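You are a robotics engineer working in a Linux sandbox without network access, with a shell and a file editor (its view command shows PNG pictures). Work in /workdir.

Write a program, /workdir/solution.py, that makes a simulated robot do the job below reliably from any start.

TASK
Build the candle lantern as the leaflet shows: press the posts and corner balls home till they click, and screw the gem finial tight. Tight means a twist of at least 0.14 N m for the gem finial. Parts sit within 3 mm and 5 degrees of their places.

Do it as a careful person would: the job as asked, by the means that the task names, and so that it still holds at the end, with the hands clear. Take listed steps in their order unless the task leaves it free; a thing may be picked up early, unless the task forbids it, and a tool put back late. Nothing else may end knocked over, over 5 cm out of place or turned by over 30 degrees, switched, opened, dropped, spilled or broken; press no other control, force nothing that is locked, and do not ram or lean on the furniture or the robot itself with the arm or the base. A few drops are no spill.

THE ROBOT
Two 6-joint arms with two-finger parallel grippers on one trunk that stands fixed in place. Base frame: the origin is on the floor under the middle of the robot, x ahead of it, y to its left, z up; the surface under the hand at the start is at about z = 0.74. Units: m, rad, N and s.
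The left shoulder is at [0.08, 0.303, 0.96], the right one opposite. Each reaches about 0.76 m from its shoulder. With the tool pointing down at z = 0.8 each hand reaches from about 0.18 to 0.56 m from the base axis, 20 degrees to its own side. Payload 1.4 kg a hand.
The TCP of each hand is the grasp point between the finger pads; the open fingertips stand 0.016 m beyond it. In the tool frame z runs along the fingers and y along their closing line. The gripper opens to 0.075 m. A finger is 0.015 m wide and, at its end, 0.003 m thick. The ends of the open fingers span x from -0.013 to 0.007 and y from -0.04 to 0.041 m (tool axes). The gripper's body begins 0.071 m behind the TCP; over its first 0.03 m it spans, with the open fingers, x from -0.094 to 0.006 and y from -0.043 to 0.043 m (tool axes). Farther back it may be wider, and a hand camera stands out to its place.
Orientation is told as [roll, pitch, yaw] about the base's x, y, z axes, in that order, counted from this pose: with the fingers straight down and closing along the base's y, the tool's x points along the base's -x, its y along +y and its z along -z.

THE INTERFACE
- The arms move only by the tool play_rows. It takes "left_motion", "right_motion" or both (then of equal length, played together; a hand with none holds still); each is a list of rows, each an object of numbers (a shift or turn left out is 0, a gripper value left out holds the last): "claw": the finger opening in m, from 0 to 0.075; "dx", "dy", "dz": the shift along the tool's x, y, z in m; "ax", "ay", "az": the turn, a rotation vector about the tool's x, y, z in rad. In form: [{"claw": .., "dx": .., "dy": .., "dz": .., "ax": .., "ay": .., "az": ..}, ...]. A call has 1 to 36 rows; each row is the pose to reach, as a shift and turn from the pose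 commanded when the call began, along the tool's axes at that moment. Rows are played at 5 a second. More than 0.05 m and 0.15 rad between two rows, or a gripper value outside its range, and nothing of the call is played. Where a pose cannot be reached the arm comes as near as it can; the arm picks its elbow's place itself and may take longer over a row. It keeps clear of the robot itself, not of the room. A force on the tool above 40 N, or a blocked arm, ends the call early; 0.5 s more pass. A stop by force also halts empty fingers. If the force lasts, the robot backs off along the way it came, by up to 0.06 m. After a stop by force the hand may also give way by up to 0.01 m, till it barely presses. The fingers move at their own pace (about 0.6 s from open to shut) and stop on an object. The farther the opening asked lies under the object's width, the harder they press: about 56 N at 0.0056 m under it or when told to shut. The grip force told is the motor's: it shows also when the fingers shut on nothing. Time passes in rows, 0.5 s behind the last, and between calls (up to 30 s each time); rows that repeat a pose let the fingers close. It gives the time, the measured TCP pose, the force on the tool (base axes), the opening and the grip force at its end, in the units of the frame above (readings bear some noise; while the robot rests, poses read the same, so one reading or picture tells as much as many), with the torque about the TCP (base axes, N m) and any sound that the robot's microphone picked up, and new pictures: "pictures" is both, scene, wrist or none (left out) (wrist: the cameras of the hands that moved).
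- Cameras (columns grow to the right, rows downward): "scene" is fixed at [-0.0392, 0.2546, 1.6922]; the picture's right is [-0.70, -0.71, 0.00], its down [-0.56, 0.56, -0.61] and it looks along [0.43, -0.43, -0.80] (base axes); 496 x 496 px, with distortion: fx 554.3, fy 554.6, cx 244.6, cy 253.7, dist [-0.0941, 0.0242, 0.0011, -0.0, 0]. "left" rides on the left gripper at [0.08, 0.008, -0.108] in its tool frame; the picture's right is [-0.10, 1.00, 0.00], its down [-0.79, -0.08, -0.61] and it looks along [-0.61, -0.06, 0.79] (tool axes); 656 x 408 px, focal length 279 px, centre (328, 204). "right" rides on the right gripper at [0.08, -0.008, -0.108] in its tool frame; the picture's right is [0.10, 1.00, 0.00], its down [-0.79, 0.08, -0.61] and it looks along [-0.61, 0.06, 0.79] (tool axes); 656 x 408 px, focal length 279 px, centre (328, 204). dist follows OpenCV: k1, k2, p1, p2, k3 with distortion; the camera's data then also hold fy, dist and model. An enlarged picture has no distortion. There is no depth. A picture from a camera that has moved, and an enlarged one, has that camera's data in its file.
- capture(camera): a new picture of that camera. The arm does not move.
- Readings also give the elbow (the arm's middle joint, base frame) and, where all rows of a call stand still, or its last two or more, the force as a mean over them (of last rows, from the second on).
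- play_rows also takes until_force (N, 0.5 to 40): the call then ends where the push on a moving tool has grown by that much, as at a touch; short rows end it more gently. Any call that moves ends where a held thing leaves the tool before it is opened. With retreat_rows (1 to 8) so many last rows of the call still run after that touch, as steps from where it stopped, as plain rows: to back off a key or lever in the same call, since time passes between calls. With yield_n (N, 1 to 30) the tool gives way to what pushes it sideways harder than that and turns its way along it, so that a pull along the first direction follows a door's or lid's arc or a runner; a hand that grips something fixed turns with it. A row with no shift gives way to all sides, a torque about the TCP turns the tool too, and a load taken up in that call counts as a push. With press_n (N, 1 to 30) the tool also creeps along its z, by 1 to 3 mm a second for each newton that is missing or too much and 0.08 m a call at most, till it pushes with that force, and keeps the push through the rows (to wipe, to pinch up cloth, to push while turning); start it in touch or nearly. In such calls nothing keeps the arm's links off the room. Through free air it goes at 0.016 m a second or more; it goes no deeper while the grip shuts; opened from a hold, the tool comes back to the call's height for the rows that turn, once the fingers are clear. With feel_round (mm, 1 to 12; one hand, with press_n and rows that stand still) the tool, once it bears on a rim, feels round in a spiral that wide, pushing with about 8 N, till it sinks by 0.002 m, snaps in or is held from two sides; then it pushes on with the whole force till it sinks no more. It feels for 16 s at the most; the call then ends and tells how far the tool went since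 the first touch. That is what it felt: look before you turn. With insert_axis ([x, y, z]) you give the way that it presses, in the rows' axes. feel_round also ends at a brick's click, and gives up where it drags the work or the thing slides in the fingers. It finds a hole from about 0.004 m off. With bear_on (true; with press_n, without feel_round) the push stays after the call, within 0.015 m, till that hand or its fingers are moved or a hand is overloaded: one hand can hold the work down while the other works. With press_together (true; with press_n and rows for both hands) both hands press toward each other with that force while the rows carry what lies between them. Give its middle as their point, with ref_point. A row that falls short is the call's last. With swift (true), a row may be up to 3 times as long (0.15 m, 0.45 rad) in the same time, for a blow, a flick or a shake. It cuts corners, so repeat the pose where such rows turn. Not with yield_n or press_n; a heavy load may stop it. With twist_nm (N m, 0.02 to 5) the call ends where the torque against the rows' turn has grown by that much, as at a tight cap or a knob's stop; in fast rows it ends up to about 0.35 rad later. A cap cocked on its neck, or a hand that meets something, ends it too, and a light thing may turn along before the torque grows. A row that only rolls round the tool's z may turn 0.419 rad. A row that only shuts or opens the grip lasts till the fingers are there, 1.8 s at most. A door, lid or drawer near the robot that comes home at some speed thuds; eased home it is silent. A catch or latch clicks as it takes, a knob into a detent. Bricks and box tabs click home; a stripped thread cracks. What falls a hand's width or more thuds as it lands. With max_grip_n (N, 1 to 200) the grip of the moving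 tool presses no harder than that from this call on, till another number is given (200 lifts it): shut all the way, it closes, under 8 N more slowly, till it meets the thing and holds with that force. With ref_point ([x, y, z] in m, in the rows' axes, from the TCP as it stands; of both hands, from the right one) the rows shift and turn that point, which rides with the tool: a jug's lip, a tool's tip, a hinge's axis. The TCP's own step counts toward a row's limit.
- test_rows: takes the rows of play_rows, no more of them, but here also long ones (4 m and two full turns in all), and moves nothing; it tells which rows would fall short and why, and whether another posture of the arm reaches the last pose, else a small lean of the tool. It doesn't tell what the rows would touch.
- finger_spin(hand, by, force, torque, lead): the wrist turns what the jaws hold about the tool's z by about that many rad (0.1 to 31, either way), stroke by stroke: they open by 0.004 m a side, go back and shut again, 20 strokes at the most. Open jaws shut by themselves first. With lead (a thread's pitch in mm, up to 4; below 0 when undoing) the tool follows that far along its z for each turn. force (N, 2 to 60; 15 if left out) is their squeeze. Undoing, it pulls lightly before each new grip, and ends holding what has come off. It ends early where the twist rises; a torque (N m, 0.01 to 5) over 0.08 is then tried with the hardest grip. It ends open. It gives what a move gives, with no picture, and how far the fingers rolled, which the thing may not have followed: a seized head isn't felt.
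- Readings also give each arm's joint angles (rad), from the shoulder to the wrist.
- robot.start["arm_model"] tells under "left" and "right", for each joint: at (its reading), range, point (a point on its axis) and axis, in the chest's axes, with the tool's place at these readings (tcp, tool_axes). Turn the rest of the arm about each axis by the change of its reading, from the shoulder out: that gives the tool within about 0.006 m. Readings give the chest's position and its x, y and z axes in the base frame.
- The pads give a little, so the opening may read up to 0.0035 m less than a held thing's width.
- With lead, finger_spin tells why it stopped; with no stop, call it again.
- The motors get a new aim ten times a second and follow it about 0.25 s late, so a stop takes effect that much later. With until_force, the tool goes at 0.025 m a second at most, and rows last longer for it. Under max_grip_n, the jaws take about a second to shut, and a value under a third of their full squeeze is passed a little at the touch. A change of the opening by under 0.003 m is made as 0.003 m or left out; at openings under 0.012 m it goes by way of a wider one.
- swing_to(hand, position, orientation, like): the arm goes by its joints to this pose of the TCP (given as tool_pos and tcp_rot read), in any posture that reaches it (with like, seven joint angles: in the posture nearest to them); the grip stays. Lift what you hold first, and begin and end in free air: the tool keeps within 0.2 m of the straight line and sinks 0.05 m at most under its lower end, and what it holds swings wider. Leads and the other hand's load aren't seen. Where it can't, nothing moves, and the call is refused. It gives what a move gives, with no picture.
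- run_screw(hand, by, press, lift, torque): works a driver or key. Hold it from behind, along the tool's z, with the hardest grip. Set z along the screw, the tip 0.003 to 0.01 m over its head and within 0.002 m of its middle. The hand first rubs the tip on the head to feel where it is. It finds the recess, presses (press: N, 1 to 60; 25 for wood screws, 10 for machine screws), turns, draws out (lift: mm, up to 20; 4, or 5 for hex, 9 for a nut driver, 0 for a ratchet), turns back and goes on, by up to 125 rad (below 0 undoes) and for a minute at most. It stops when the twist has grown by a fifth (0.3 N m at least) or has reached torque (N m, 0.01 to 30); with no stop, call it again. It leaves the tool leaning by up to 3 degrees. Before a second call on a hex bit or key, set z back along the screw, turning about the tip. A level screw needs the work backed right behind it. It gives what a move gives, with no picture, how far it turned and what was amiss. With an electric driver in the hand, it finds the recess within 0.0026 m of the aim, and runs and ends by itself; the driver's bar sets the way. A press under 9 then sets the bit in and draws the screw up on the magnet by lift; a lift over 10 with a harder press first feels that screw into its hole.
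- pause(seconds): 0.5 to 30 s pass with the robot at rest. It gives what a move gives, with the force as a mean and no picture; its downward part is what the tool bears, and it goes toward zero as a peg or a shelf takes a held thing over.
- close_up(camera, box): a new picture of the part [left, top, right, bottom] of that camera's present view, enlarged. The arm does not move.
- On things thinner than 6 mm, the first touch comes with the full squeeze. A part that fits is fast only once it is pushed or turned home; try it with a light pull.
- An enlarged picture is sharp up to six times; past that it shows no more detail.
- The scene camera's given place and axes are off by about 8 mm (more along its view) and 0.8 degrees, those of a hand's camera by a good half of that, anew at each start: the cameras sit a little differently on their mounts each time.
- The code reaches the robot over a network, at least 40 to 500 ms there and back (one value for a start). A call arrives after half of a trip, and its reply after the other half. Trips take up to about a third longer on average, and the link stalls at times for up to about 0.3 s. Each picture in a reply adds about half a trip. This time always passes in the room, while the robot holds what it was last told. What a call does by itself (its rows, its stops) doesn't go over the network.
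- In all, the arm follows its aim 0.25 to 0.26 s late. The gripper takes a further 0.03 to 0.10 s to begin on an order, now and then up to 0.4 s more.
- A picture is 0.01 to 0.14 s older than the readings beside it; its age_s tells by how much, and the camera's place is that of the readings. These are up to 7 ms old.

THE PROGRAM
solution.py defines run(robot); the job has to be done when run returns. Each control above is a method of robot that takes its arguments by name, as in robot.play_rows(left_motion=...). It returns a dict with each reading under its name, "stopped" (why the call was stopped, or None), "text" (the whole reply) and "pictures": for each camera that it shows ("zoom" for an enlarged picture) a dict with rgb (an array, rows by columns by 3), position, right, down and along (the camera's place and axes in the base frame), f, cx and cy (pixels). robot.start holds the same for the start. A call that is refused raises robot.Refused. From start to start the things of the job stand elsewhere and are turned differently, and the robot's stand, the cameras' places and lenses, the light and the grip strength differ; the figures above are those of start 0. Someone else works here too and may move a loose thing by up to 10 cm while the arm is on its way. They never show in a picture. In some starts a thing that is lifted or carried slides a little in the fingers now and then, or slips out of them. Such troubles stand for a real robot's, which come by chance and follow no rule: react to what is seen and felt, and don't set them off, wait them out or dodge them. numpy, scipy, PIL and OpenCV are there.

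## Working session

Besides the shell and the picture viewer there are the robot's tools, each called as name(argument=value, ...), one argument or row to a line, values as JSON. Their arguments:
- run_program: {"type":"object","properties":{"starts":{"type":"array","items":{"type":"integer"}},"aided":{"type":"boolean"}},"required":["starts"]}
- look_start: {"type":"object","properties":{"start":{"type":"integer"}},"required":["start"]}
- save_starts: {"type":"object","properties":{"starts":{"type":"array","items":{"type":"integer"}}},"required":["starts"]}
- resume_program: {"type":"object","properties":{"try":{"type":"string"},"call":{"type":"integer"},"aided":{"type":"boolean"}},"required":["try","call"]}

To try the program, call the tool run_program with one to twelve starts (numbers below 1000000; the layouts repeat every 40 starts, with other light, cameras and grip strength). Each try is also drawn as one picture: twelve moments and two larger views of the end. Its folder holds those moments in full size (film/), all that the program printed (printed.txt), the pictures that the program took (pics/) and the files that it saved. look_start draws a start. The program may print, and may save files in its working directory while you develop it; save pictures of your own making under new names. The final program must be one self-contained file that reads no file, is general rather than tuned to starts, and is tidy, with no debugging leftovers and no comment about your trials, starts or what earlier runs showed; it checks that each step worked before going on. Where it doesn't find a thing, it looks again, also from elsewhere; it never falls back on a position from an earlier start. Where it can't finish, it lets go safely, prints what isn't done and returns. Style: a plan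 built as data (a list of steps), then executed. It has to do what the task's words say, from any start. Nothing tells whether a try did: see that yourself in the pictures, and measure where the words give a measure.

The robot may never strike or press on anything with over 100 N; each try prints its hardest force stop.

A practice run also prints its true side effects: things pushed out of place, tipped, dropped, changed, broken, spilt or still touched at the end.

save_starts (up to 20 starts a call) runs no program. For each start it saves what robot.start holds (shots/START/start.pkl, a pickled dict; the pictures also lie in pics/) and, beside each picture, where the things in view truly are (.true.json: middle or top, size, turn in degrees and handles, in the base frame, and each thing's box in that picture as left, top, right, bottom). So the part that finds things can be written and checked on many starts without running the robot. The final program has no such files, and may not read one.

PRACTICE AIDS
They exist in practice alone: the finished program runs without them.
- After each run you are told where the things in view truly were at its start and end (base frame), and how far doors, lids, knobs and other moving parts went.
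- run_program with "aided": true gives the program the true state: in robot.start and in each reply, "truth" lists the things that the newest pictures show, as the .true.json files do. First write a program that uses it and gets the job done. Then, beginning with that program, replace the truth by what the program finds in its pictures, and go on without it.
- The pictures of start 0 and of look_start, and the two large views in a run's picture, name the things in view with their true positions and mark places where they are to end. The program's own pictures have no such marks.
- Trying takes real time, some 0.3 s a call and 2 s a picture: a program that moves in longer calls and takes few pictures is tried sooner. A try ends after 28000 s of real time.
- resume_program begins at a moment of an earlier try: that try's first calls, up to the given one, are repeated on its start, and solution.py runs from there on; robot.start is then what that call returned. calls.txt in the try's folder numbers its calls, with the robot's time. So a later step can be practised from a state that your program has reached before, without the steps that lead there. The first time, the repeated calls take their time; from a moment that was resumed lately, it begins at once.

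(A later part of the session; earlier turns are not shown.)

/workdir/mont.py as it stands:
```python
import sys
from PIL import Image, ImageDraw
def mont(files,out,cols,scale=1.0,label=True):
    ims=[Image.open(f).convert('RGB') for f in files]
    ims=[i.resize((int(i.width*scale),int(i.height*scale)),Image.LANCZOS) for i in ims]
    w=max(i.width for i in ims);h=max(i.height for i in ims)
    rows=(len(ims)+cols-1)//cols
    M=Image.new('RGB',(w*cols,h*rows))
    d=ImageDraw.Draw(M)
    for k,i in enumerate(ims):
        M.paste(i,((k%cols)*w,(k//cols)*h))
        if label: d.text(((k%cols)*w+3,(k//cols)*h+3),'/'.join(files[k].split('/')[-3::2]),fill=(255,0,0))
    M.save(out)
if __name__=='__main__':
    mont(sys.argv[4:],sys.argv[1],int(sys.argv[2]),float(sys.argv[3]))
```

View /workdir/tmp/a.png

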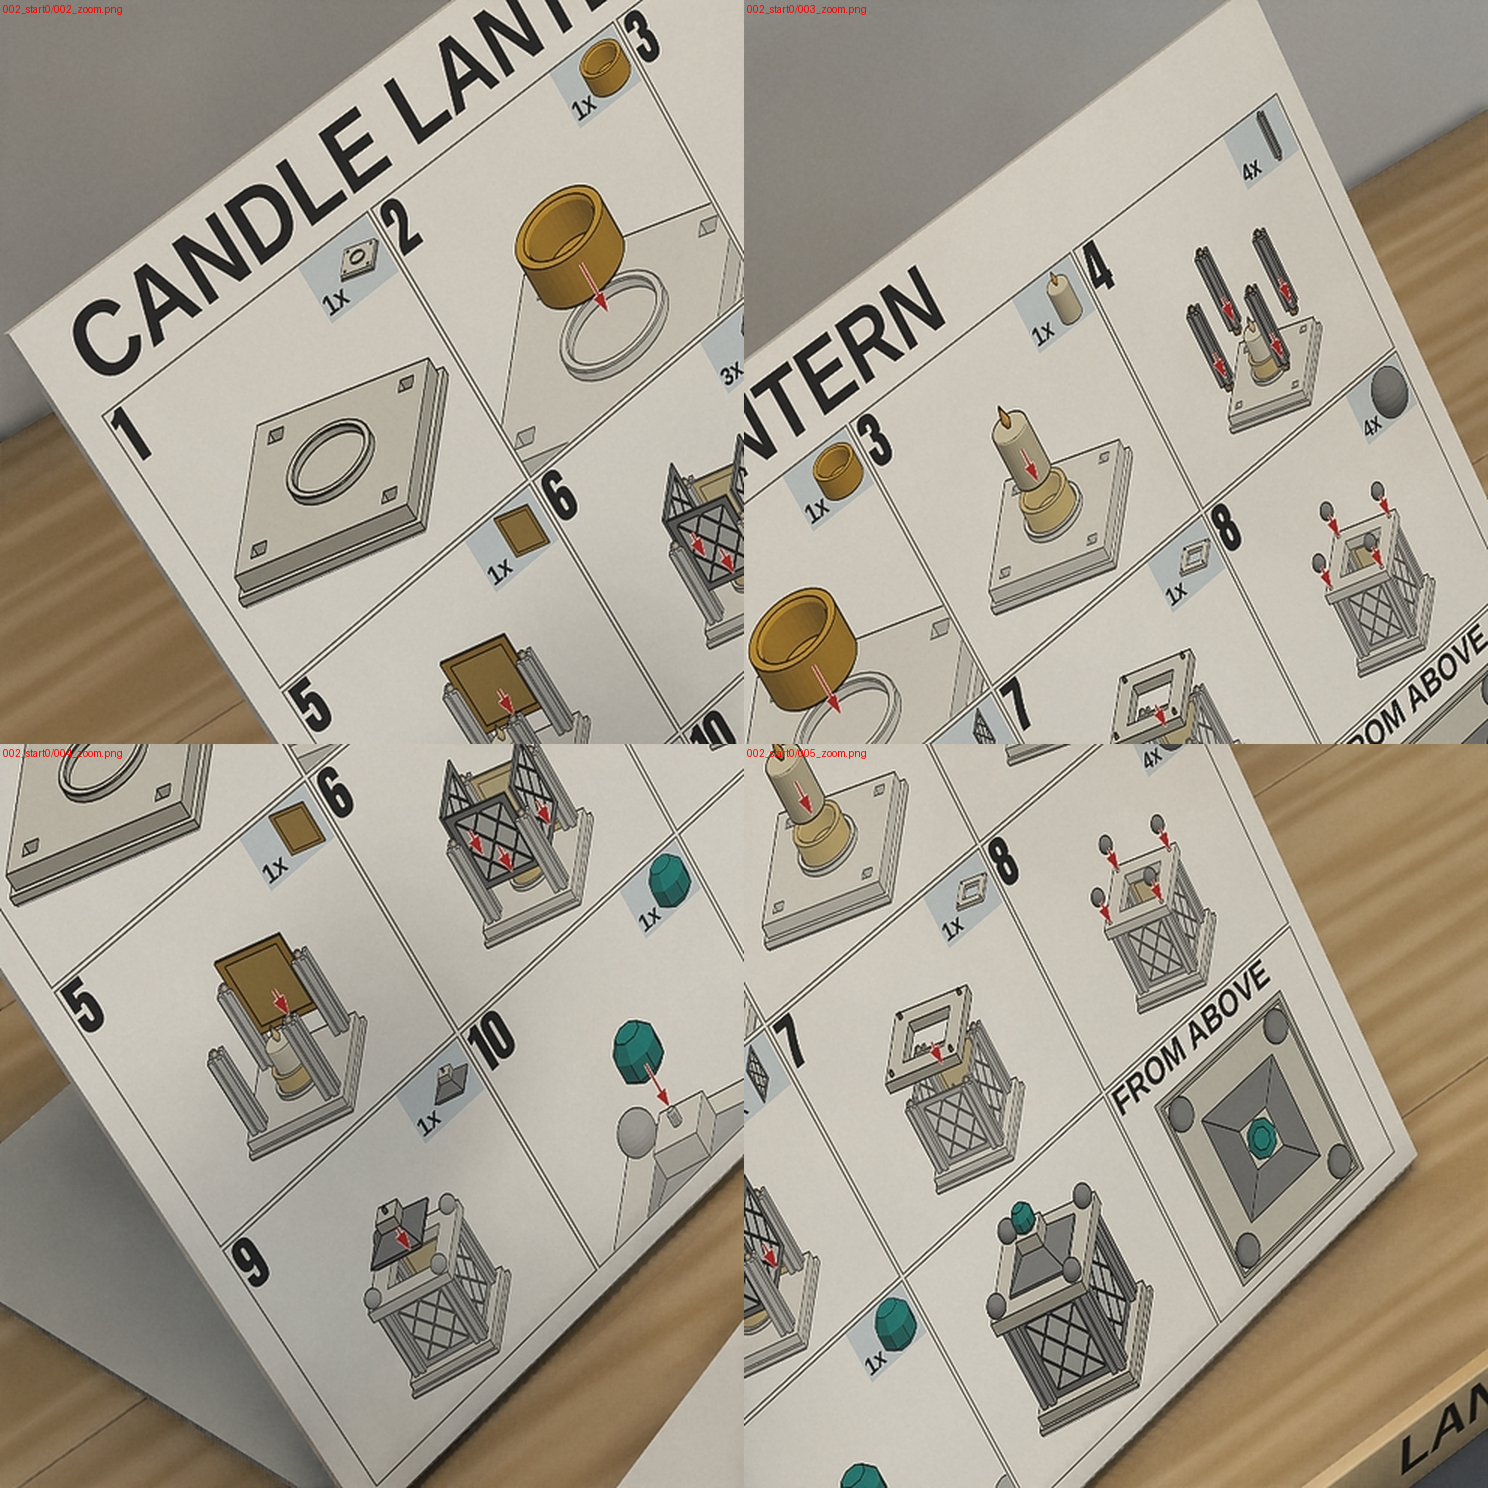

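View /workdir/tmp/b.png

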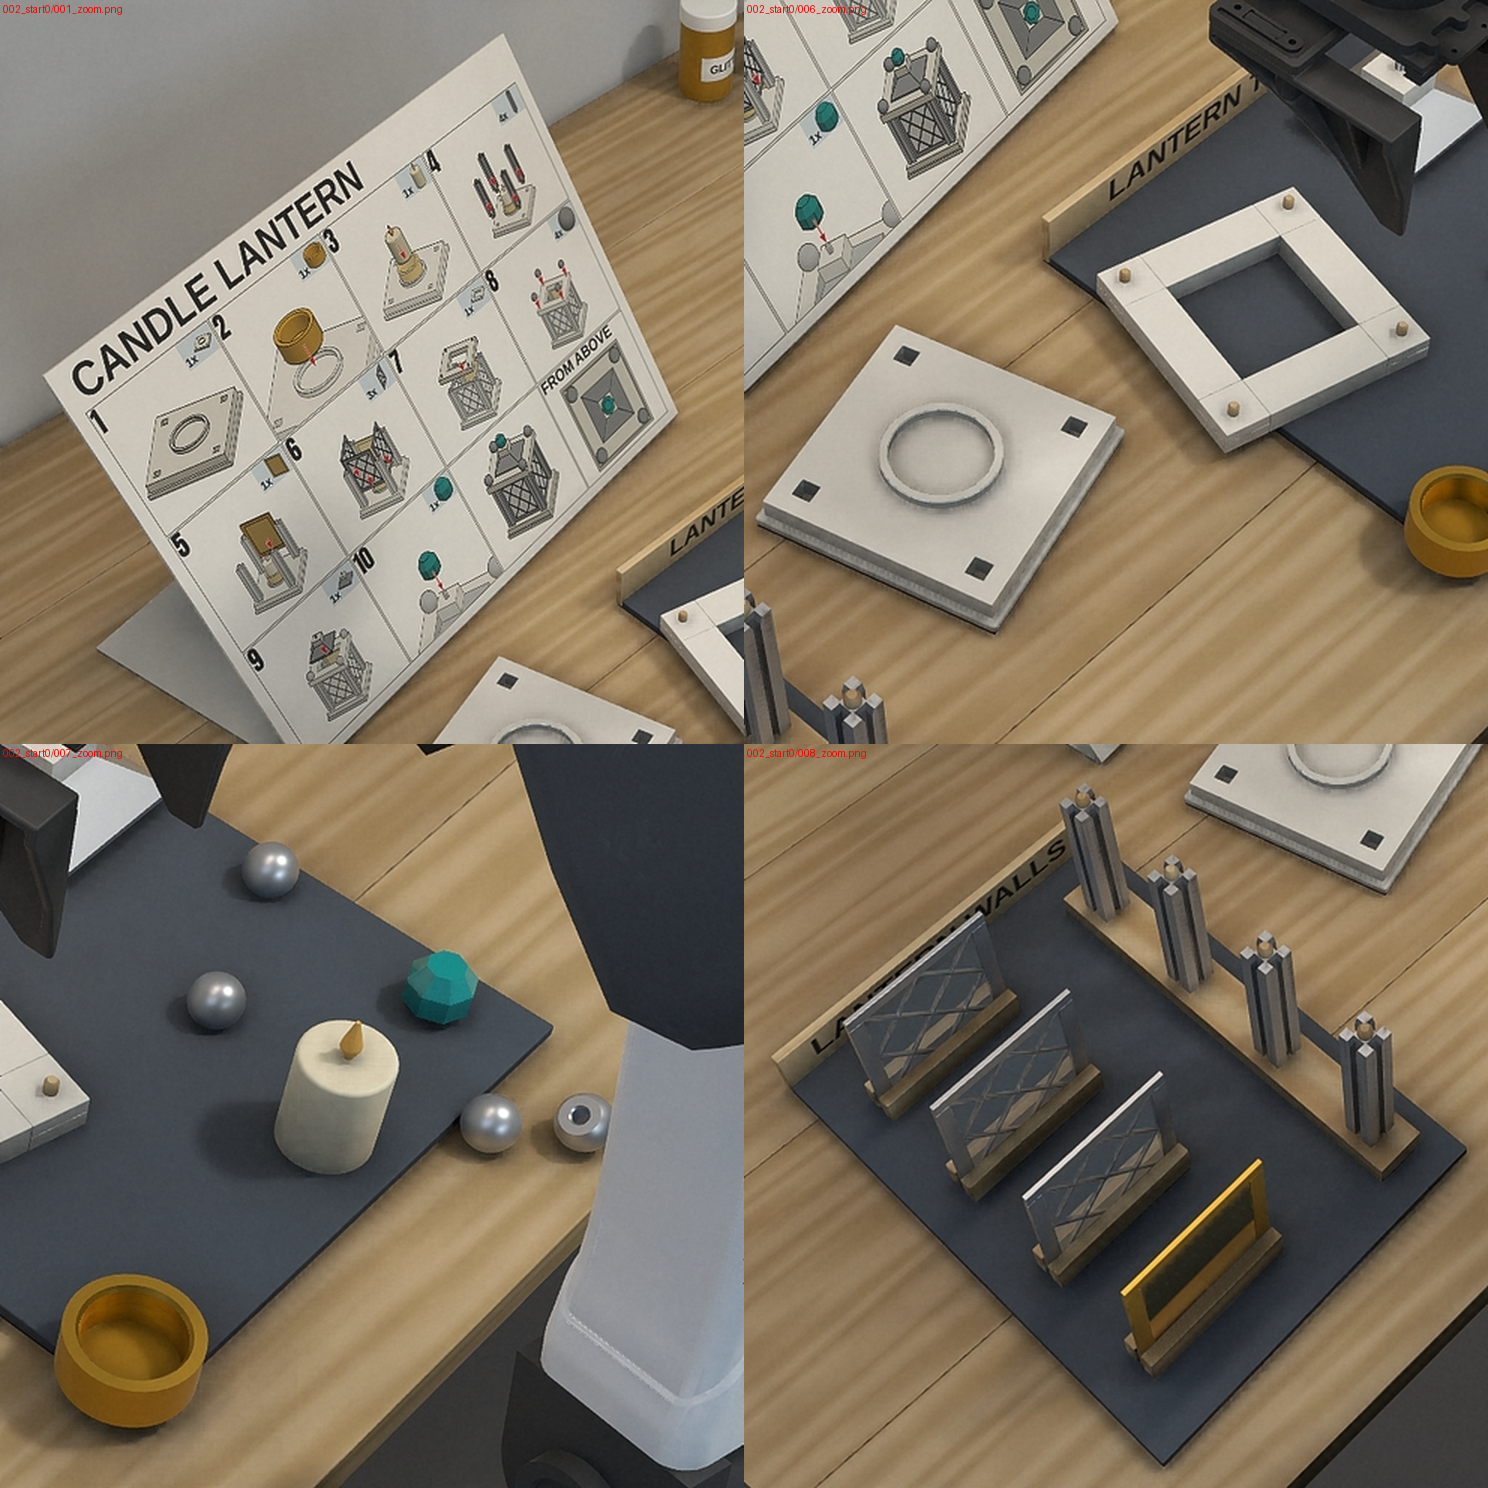

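View /workdir/runs/002_start0/film.png

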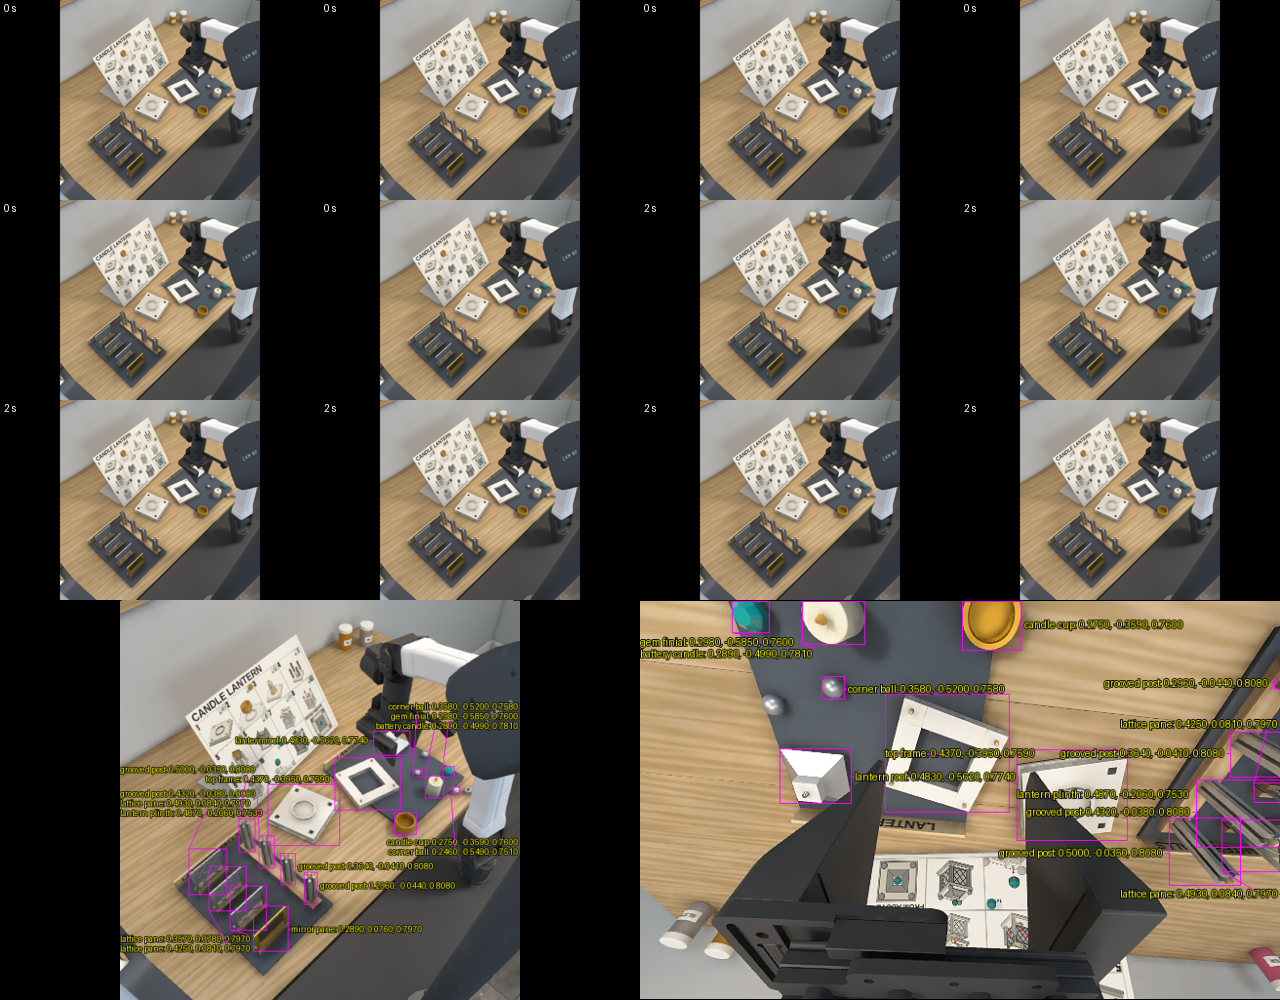

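```bash
cd /workdir; python3 mont.py tmp/a.png 4 1.0 $(for i in 1 2 3 4 5 6 7 8 9 10 11 12; do echo shots/$i/pics/000_scene.png; done); python3 mont.py tmp/b.png 4 1.0 $(for i in 13 14 15 16 17 18 19; do echo shots/$i/pics/000_scene.png; done); ls shots/0/pics; python3 - <<'EOF'
import pickle,json
for s in range(20):
    st=pickle.load(open(f'shots/{s}/start.pkl','rb'))
    things={}
    for c in ['scene','left','right']:
        for t in json.load(open(f'shots/{s}/pics/000_{c}.true.json'))['things']:
            things[(t['name'],tuple(t['centre']))]=t
    print('==',s,st['left_tool_pos'],st['right_tool_pos'],st['chest position'],st['pictures']['scene']['position'],st['pictures']['scene']['along'],st['pictures']['scene']['f'])
    print('  ', '; '.join(f"{t['name'].split()[-1] if 'pane' not in t['name'] else t['name'][:3]} {t['centre'][0]:.3f},{t['centre'][1]:.3f},{t['centre'][2]:.3f} {t['yaw']:.0f}"+(f" TILT{t['tilt']}" if t['tilt']>3 else '') for k,t in sorted(things.items())))
EOF
```

```text
000_left.json
000_left.png
000_left.true.json
000_right.json
000_right.png
000_right.true.json
000_scene.json
000_scene.png
000_scene.true.json
== 0 [0.3155, 0.3495, 0.9591] [0.3327, -0.3775, 0.9618] [-0.0001, 0.0001, 0.9602] [-0.0392  0.2546  1.6922] [ 0.4303 -0.4269 -0.7953] 554.3
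   candle 0.289,-0.499,0.781 -176; cup 0.275,-0.359,0.760 64; ball 0.246,-0.549,0.751 23 TILT15; ball 0.358,-0.520,0.758 5; finial 0.298,-0.585,0.760 -90; post 0.296,-0.044,0.808 -88; post 0.364,-0.041,0.808 -88; post 0.432,-0.038,0.808 -88; post 0.500,-0.035,0.808 -88; plinth 0.487,-0.206,0.753 -164; roof 0.483,-0.562,0.774 -90; lat 0.357,0.078,0.797 -88; lat 0.425,0.081,0.797 -88; lat 0.493,0.084,0.797 -88; mir 0.289,0.076,0.797 -88; frame 0.437,-0.395,0.759 -15
== 1 [0.314, 0.3513, 0.9589] [0.1934, -0.6224, 0.9615] [-0.0003, 0.0002, 0.96] [ 0.2528 -0.3425  1.8622] [ 0.1683  0.1694 -0.9711] 417.9
   candle 0.353,-0.475,0.781 -90; cup 0.353,-0.395,0.760 -90; ball 0.268,-0.476,0.750 72 TILT140; ball 0.448,-0.644,0.750 -109 TILT140; finial 0.315,-0.529,0.760 -54; post 0.367,-0.058,0.808 -85; post 0.435,-0.053,0.808 -85; post 0.503,-0.047,0.808 -85; post 0.571,-0.042,0.808 -85; plinth 0.400,-0.217,0.753 -141; roof 0.533,-0.562,0.774 -90; lat 0.424,0.067,0.797 -85; lat 0.492,0.072,0.797 -85; lat 0.560,0.078,0.797 -85; mir 0.356,0.061,0.797 -85; frame 0.503,-0.425,0.759 -90
== 2 [0.2996, 0.396, 0.959] [0.3157, -0.2747, 0.9619] [-0.0001, -0.0, 0.9597] [ 0.278  -0.3004  1.8307] [ 0.1784  0.1437 -0.9734] 446.3
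   candle 0.478,-0.480,0.781 -25; cup 0.343,-0.502,0.760 61; ball 0.266,-0.358,0.750 103 TILT140; ball 0.507,-0.398,0.758 72; finial 0.314,-0.419,0.760 -87; post 0.331,0.062,0.808 -88; post 0.399,0.064,0.808 -88; post 0.467,0.066,0.808 -88; post 0.535,0.068,0.808 -88; plinth 0.400,-0.069,0.753 -82; roof 0.564,-0.488,0.774 5; lat 0.394,0.184,0.797 -88; lat 0.462,0.186,0.797 -88; lat 0.530,0.188,0.797 -88; mir 0.326,0.182,0.797 -88; frame 0.480,-0.285,0.759 88
== 3 [0.2738, -0.0025, 0.9629] [0.2775, -0.2807, 0.9616] [-0.0002, 0.0001, 0.96] [ 0.0979 -0.7813  1.4259] [ 0.2883  0.626  -0.7246] 510.5
   candle 0.241,-0.382,0.781 -22; cup 0.248,-0.285,0.760 -147; ball 0.305,-0.422,0.758 -80; ball 0.350,-0.465,0.758 141; finial 0.221,-0.462,0.760 -90; post 0.253,0.049,0.808 -90; post 0.321,0.049,0.808 -90; post 0.389,0.050,0.808 -90; post 0.457,0.051,0.808 -90; plinth 0.377,-0.105,0.753 30; roof 0.463,-0.474,0.774 -89; lat 0.318,0.169,0.797 -90; lat 0.386,0.170,0.797 -90; lat 0.454,0.171,0.797 -90; mir 0.250,0.169,0.797 -90; frame 0.390,-0.297,0.759 76
== 4 [0.314, 0.3566, 0.9607] [0.1675, -0.5347, 1.0089] [0.0, 0.0, 0.9599] [0.0292 0.1788 2.1214] [ 0.3065 -0.2907 -0.9064] 608.7
   candle 0.294,-0.470,0.777 43 TILT18; cup 0.319,-0.394,0.760 -111; ball 0.272,-0.566,0.750 -1 TILT145; ball 0.472,-0.591,0.758 -165; finial 0.464,-0.530,0.760 70; post 0.335,-0.033,0.808 -90; post 0.403,-0.033,0.808 -90; post 0.471,-0.032,0.808 -90; post 0.539,-0.032,0.808 -90; plinth 0.511,-0.227,0.753 -9; roof 0.541,-0.550,0.774 -87; lat 0.401,0.087,0.797 -90; lat 0.469,0.088,0.797 -90; lat 0.537,0.088,0.797 -90; mir 0.333,0.087,0.797 -90; frame 0.504,-0.415,0.759 -87
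== 5 [0.3047, 0.3867, 0.9598] [0.2921, -0.3028, 0.9614] [-0.0001, 0.0002, 0.96] [-0.2966 -1.5176  1.4075] [ 0.4465  0.8295 -0.3354] 608.7
   candle 0.253,-0.375,0.781 -90; cup 0.198,-0.252,0.758 -41 TILT15; ball 0.303,-0.437,0.758 127; ball 0.317,-0.504,0.758 11; finial 0.241,-0.446,0.760 83; post 0.235,0.040,0.808 -87; post 0.303,0.044,0.808 -87; post 0.371,0.048,0.808 -87; post 0.439,0.052,0.808 -87; plinth 0.446,-0.132,0.753 -7; roof 0.446,-0.460,0.774 -176; lat 0.295,0.164,0.797 -87; lat 0.363,0.168,0.797 -87; lat 0.430,0.172,0.797 -87; mir 0.227,0.160,0.797 -87; frame 0.403,-0.299,0.759 -172
== 6 [0.3174, 0.3478, 0.959] [0.2735, -0.3877, 0.9825] [0.0001, 0.0001, 0.9599] [0.1186 0.373  1.6988] [ 0.3102 -0.5632 -0.7659] 535.5
   candle 0.385,-0.463,0.781 -78; cup 0.344,-0.387,0.760 77; ball 0.403,-0.530,0.758 -90; ball 0.428,-0.601,0.758 139; finial 0.360,-0.549,0.760 -117; post 0.345,-0.051,0.808 -89; post 0.413,-0.049,0.808 -89; post 0.481,-0.048,0.808 -89; post 0.549,-0.047,0.808 -89; plinth 0.436,-0.208,0.753 13; roof 0.527,-0.634,0.771 98 TILT8; lat 0.409,0.071,0.797 -89; lat 0.477,0.072,0.797 -89; lat 0.545,0.073,0.797 -89; mir 0.341,0.069,0.797 -89; frame 0.504,-0.409,0.759 22
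== 7 [0.3159, 0.3471, 0.9602] [0.2849, -0.3068, 0.9613] [0.0001, -0.0002, 0.96] [ 0.0939 -0.3156  1.8558] [ 0.3009  0.1173 -0.9464] 346.7
   candle 0.399,-0.539,0.781 -110; cup 0.265,-0.408,0.760 163; ball 0.214,-0.476,0.750 -138 TILT153; ball 0.341,-0.540,0.758 -94; finial 0.251,-0.587,0.760 19; post 0.317,-0.038,0.808 -91; post 0.385,-0.040,0.808 -91; post 0.453,-0.042,0.808 -91; post 0.521,-0.043,0.808 -91; plinth 0.475,-0.226,0.753 2; roof 0.497,-0.657,0.772 130 TILT6; lat 0.386,0.080,0.797 -91; lat 0.454,0.078,0.797 -91; lat 0.522,0.077,0.797 -91; mir 0.318,0.082,0.797 -91; frame 0.448,-0.442,0.759 -94
== 8 [0.2644, 0.4594, 0.9608] [0.2585, -0.4635, 1.0198] [-0.0, 0.0001, 0.9599] [ 0.0519 -0.0977  2.1607] [ 0.3161  0.1322 -0.9395] 533.5
   candle 0.423,-0.218,0.781 30; cup 0.363,-0.141,0.760 26; ball 0.431,-0.155,0.758 -70; ball 0.460,-0.299,0.758 31; finial 0.346,-0.326,0.755 180 TILT29; post 0.397,0.208,0.808 -88; post 0.465,0.210,0.808 -88; post 0.533,0.213,0.808 -88; post 0.600,0.215,0.808 -88; plinth 0.507,0.039,0.753 124; roof 0.583,-0.312,0.774 -90; lat 0.458,0.330,0.797 -88; lat 0.526,0.333,0.797 -88; lat 0.594,0.335,0.797 -88; mir 0.391,0.328,0.797 -88; frame 0.553,-0.175,0.759 -90
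== 9 [0.3069, 0.3777, 0.9595] [0.3257, -0.285, 1.0212] [0.0002, -0.0001, 0.9601] [ 0.2227 -0.7725  1.5632] [ 0.2009  0.6137 -0.7636] 431.2
   candle 0.283,-0.413,0.781 155; cup 0.253,-0.295,0.760 -90; ball 0.196,-0.363,0.752 -41 TILT25; ball 0.243,-0.506,0.758 134; finial 0.159,-0.444,0.752 -164 TILT180; post 0.228,0.062,0.808 -93; post 0.296,0.059,0.808 -93; post 0.364,0.056,0.808 -93; post 0.432,0.053,0.808 -93; plinth 0.423,-0.104,0.753 -26; roof 0.437,-0.493,0.774 47; lat 0.299,0.179,0.797 -93; lat 0.367,0.176,0.797 -93; lat 0.435,0.173,0.797 -93; mir 0.232,0.182,0.797 -93; frame 0.403,-0.325,0.759 -90
== 10 [0.2731, -0.0089, 0.9625] [0.3392, -0.3593, 0.9616] [-0.0001, -0.0002, 0.9601] [-0.0991 -0.8241  1.3552] [ 0.471   0.6505 -0.5959] 448.8
   candle 0.220,-0.383,0.781 111; cup 0.233,-0.287,0.760 50; ball 0.232,-0.438,0.758 154; ball 0.303,-0.430,0.758 -90; finial 0.160,-0.493,0.752 122 TILT180; post 0.241,0.069,0.808 -93; post 0.309,0.065,0.808 -93; post 0.377,0.061,0.808 -93; post 0.445,0.057,0.808 -93; plinth 0.312,-0.111,0.753 157; roof 0.435,-0.496,0.774 -143; lat 0.315,0.185,0.797 -93; lat 0.383,0.181,0.797 -93; lat 0.451,0.177,0.797 -93; mir 0.247,0.189,0.797 -93; frame 0.403,-0.325,0.759 -90
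== 11 [0.3164, 0.347, 0.9601] [0.3464, -0.3715, 0.9618] [0.0, 0.0002, 0.9599] [-0.0734  0.2494  1.6394] [ 0.5014 -0.414  -0.7597] 570.1
   candle 0.374,-0.459,0.781 146; cup 0.355,-0.381,0.760 110; ball 0.322,-0.540,0.758 -176; ball 0.417,-0.531,0.758 54; finial 0.474,-0.525,0.760 -169; post 0.326,-0.042,0.808 -91; post 0.394,-0.042,0.808 -91; post 0.462,-0.043,0.808 -91; post 0.530,-0.043,0.808 -91; plinth 0.470,-0.225,0.753 -4; roof 0.543,-0.675,0.771 -140 TILT5; lat 0.393,0.078,0.797 -91; lat 0.461,0.077,0.797 -91; lat 0.529,0.077,0.797 -91; mir 0.325,0.078,0.797 -91; frame 0.503,-0.394,0.759 87
== 12 [0.3099, 0.3757, 0.9603] [0.185, -0.5277, 1.0061] [-0.0, 0.0002, 0.96] [ 0.1808 -0.2885  1.8907] [ 0.3143  0.0437 -0.9483] 436.3
   candle 0.373,-0.413,0.781 53; cup 0.422,-0.301,0.760 172; ball 0.435,-0.534,0.758 43; ball 0.453,-0.480,0.758 -90; finial 0.327,-0.551,0.753 79 TILT126; post 0.385,0.009,0.808 -91; post 0.453,0.008,0.808 -91; post 0.521,0.007,0.808 -91; post 0.589,0.006,0.808 -91; plinth 0.508,-0.144,0.753 27; roof 0.580,-0.624,0.766 -114; lat 0.453,0.128,0.797 -91; lat 0.521,0.127,0.797 -91; lat 0.589,0.126,0.797 -91; mir 0.385,0.129,0.797 -91; frame 0.553,-0.375,0.759 -90
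== 13 [0.2961, 0.4045, 0.9592] [0.2149, -0.5126, 0.9927] [0.0002, 0.0001, 0.96] [0.1348 0.0468 2.1917] [ 0.2031 -0.1372 -0.9695] 539.0
   candle 0.403,-0.375,0.781 -90; cup 0.403,-0.295,0.760 -90; ball 0.312,-0.362,0.750 138 TILT131; ball 0.460,-0.386,0.758 -139; finial 0.378,-0.455,0.760 127; post 0.383,0.050,0.808 -88; post 0.451,0.052,0.808 -88; post 0.519,0.054,0.808 -88; post 0.587,0.056,0.808 -88; plinth 0.543,-0.099,0.753 6; roof 0.598,-0.517,0.774 133 TILT9; lat 0.446,0.172,0.797 -88; lat 0.514,0.174,0.797 -88; lat 0.582,0.176,0.797 -88; mir 0.378,0.170,0.797 -88; frame 0.553,-0.325,0.759 -90
== 14 [0.2296, 0.5001, 0.9872] [0.288, -0.4222, 0.9586] [-0.0, 0.0001, 0.96] [0.2693 0.1846 1.8547] [ 0.2011 -0.0321 -0.9791] 466.7
   candle 0.311,-0.075,0.759 94 TILT90; cup 0.392,-0.004,0.760 88; ball 0.432,-0.067,0.758 -73; ball 0.518,-0.211,0.758 130; finial 0.367,-0.246,0.760 64; post 0.388,0.318,0.808 -91; post 0.456,0.317,0.808 -91; post 0.524,0.316,0.808 -91; post 0.592,0.315,0.808 -91; plinth 0.465,0.160,0.753 48; roof 0.600,-0.215,0.774 -109; lat 0.456,0.437,0.797 -91; lat 0.524,0.436,0.797 -91; lat 0.592,0.435,0.797 -91; mir 0.388,0.438,0.797 -91; frame 0.558,-0.058,0.759 51
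== 15 [0.3165, 0.3534, 0.9624] [0.2777, -0.2814, 0.9618] [-0.0, -0.0, 0.9599] [ 0.0563 -0.5083  2.1026] [ 0.2226  0.246  -0.9433] 604.8
   candle 0.191,-0.422,0.778 112 TILT20; cup 0.278,-0.349,0.760 131; ball 0.295,-0.438,0.758 19; ball 0.363,-0.466,0.758 100; finial 0.216,-0.526,0.760 -170; post 0.227,0.017,0.808 -92; post 0.295,0.014,0.808 -92; post 0.363,0.011,0.808 -92; post 0.431,0.008,0.808 -92; plinth 0.347,-0.144,0.753 -104; roof 0.436,-0.506,0.774 -88; lat 0.298,0.134,0.797 -92; lat 0.366,0.131,0.797 -92; lat 0.434,0.128,0.797 -92; mir 0.230,0.137,0.797 -92; frame 0.401,-0.370,0.759 -88
== 16 [0.3089, 0.3703, 0.9579] [0.1808, -0.5316, 0.9613] [-0.0001, 0.0001, 0.96] [0.0625 0.0727 2.1493] [ 0.2811 -0.1377 -0.9497] 553.9
   candle 0.362,-0.441,0.781 -86; cup 0.332,-0.332,0.760 57; ball 0.303,-0.535,0.750 -150; ball 0.416,-0.492,0.758 -86; finial 0.365,-0.551,0.760 -86; post 0.339,-0.008,0.808 -86; post 0.406,-0.003,0.808 -86; post 0.474,0.001,0.808 -86; post 0.542,0.006,0.808 -86; plinth 0.431,-0.168,0.753 87; roof 0.548,-0.515,0.774 -86; lat 0.397,0.116,0.797 -86; lat 0.465,0.121,0.797 -86; lat 0.532,0.126,0.797 -86; mir 0.329,0.112,0.797 -86; frame 0.496,-0.365,0.759 -139
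== 17 [0.3135, 0.3573, 0.9565] [0.2784, -0.2789, 1.0082] [-0.0001, -0.0, 0.96] [-0.0128  0.2403  1.6993] [ 0.4662 -0.4367 -0.7694] 548.2
   candle 0.325,-0.449,0.781 156; cup 0.330,-0.374,0.760 -30; ball 0.304,-0.612,0.750 -114; ball 0.498,-0.652,0.749 143 TILT166; finial 0.360,-0.586,0.760 -90; post 0.348,-0.052,0.808 -85; post 0.416,-0.046,0.808 -85; post 0.484,-0.041,0.808 -85; post 0.551,-0.035,0.808 -85; plinth 0.494,-0.193,0.753 -92; roof 0.577,-0.650,0.771 136 TILT5; lat 0.405,0.073,0.797 -85; lat 0.472,0.079,0.797 -85; lat 0.540,0.084,0.797 -85; mir 0.337,0.068,0.797 -85; frame 0.488,-0.388,0.759 171
== 18 [0.2845, 0.4293, 0.9601] [0.32, -0.2303, 0.987] [-0.0, 0.0001, 0.9598] [-0.1049 -1.1042  1.2211] [ 0.4941  0.8138 -0.306 ] 608.7
   candle 0.355,-0.328,0.781 -90; cup 0.368,-0.217,0.760 178; ball 0.294,-0.214,0.750 157; ball 0.336,-0.276,0.758 -66; finial 0.350,-0.438,0.760 -90; post 0.345,0.119,0.808 -92; post 0.413,0.116,0.808 -92; post 0.481,0.114,0.808 -92; post 0.549,0.112,0.808 -92; plinth 0.516,-0.041,0.753 -111; roof 0.535,-0.414,0.774 -90; lat 0.416,0.236,0.797 -92; lat 0.484,0.234,0.797 -92; lat 0.552,0.232,0.797 -92; mir 0.348,0.239,0.797 -92; frame 0.493,-0.233,0.759 98
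== 19 [0.3154, 0.3469, 0.9589] [0.2623, -0.3266, 0.9614] [0.0001, -0.0001, 0.9601] [-0.4472  0.3514  1.784 ] [ 0.6103 -0.4275 -0.6669] 608.7
   candle 0.344,-0.663,0.759 -178 TILT90; cup 0.281,-0.355,0.758 -120 TILT15; ball 0.256,-0.506,0.758 -179; ball 0.327,-0.495,0.758 -127; finial 0.306,-0.438,0.760 -16; post 0.280,-0.039,0.808 -90; post 0.348,-0.039,0.808 -90; post 0.416,-0.039,0.808 -90; post 0.484,-0.039,0.808 -90; plinth 0.404,-0.178,0.753 -88; roof 0.486,-0.557,0.774 -85; lat 0.347,0.081,0.797 -90; lat 0.415,0.081,0.797 -90; lat 0.483,0.081,0.797 -90; mir 0.279,0.081,0.797 -90; frame 0.431,-0.368,0.759 21
```

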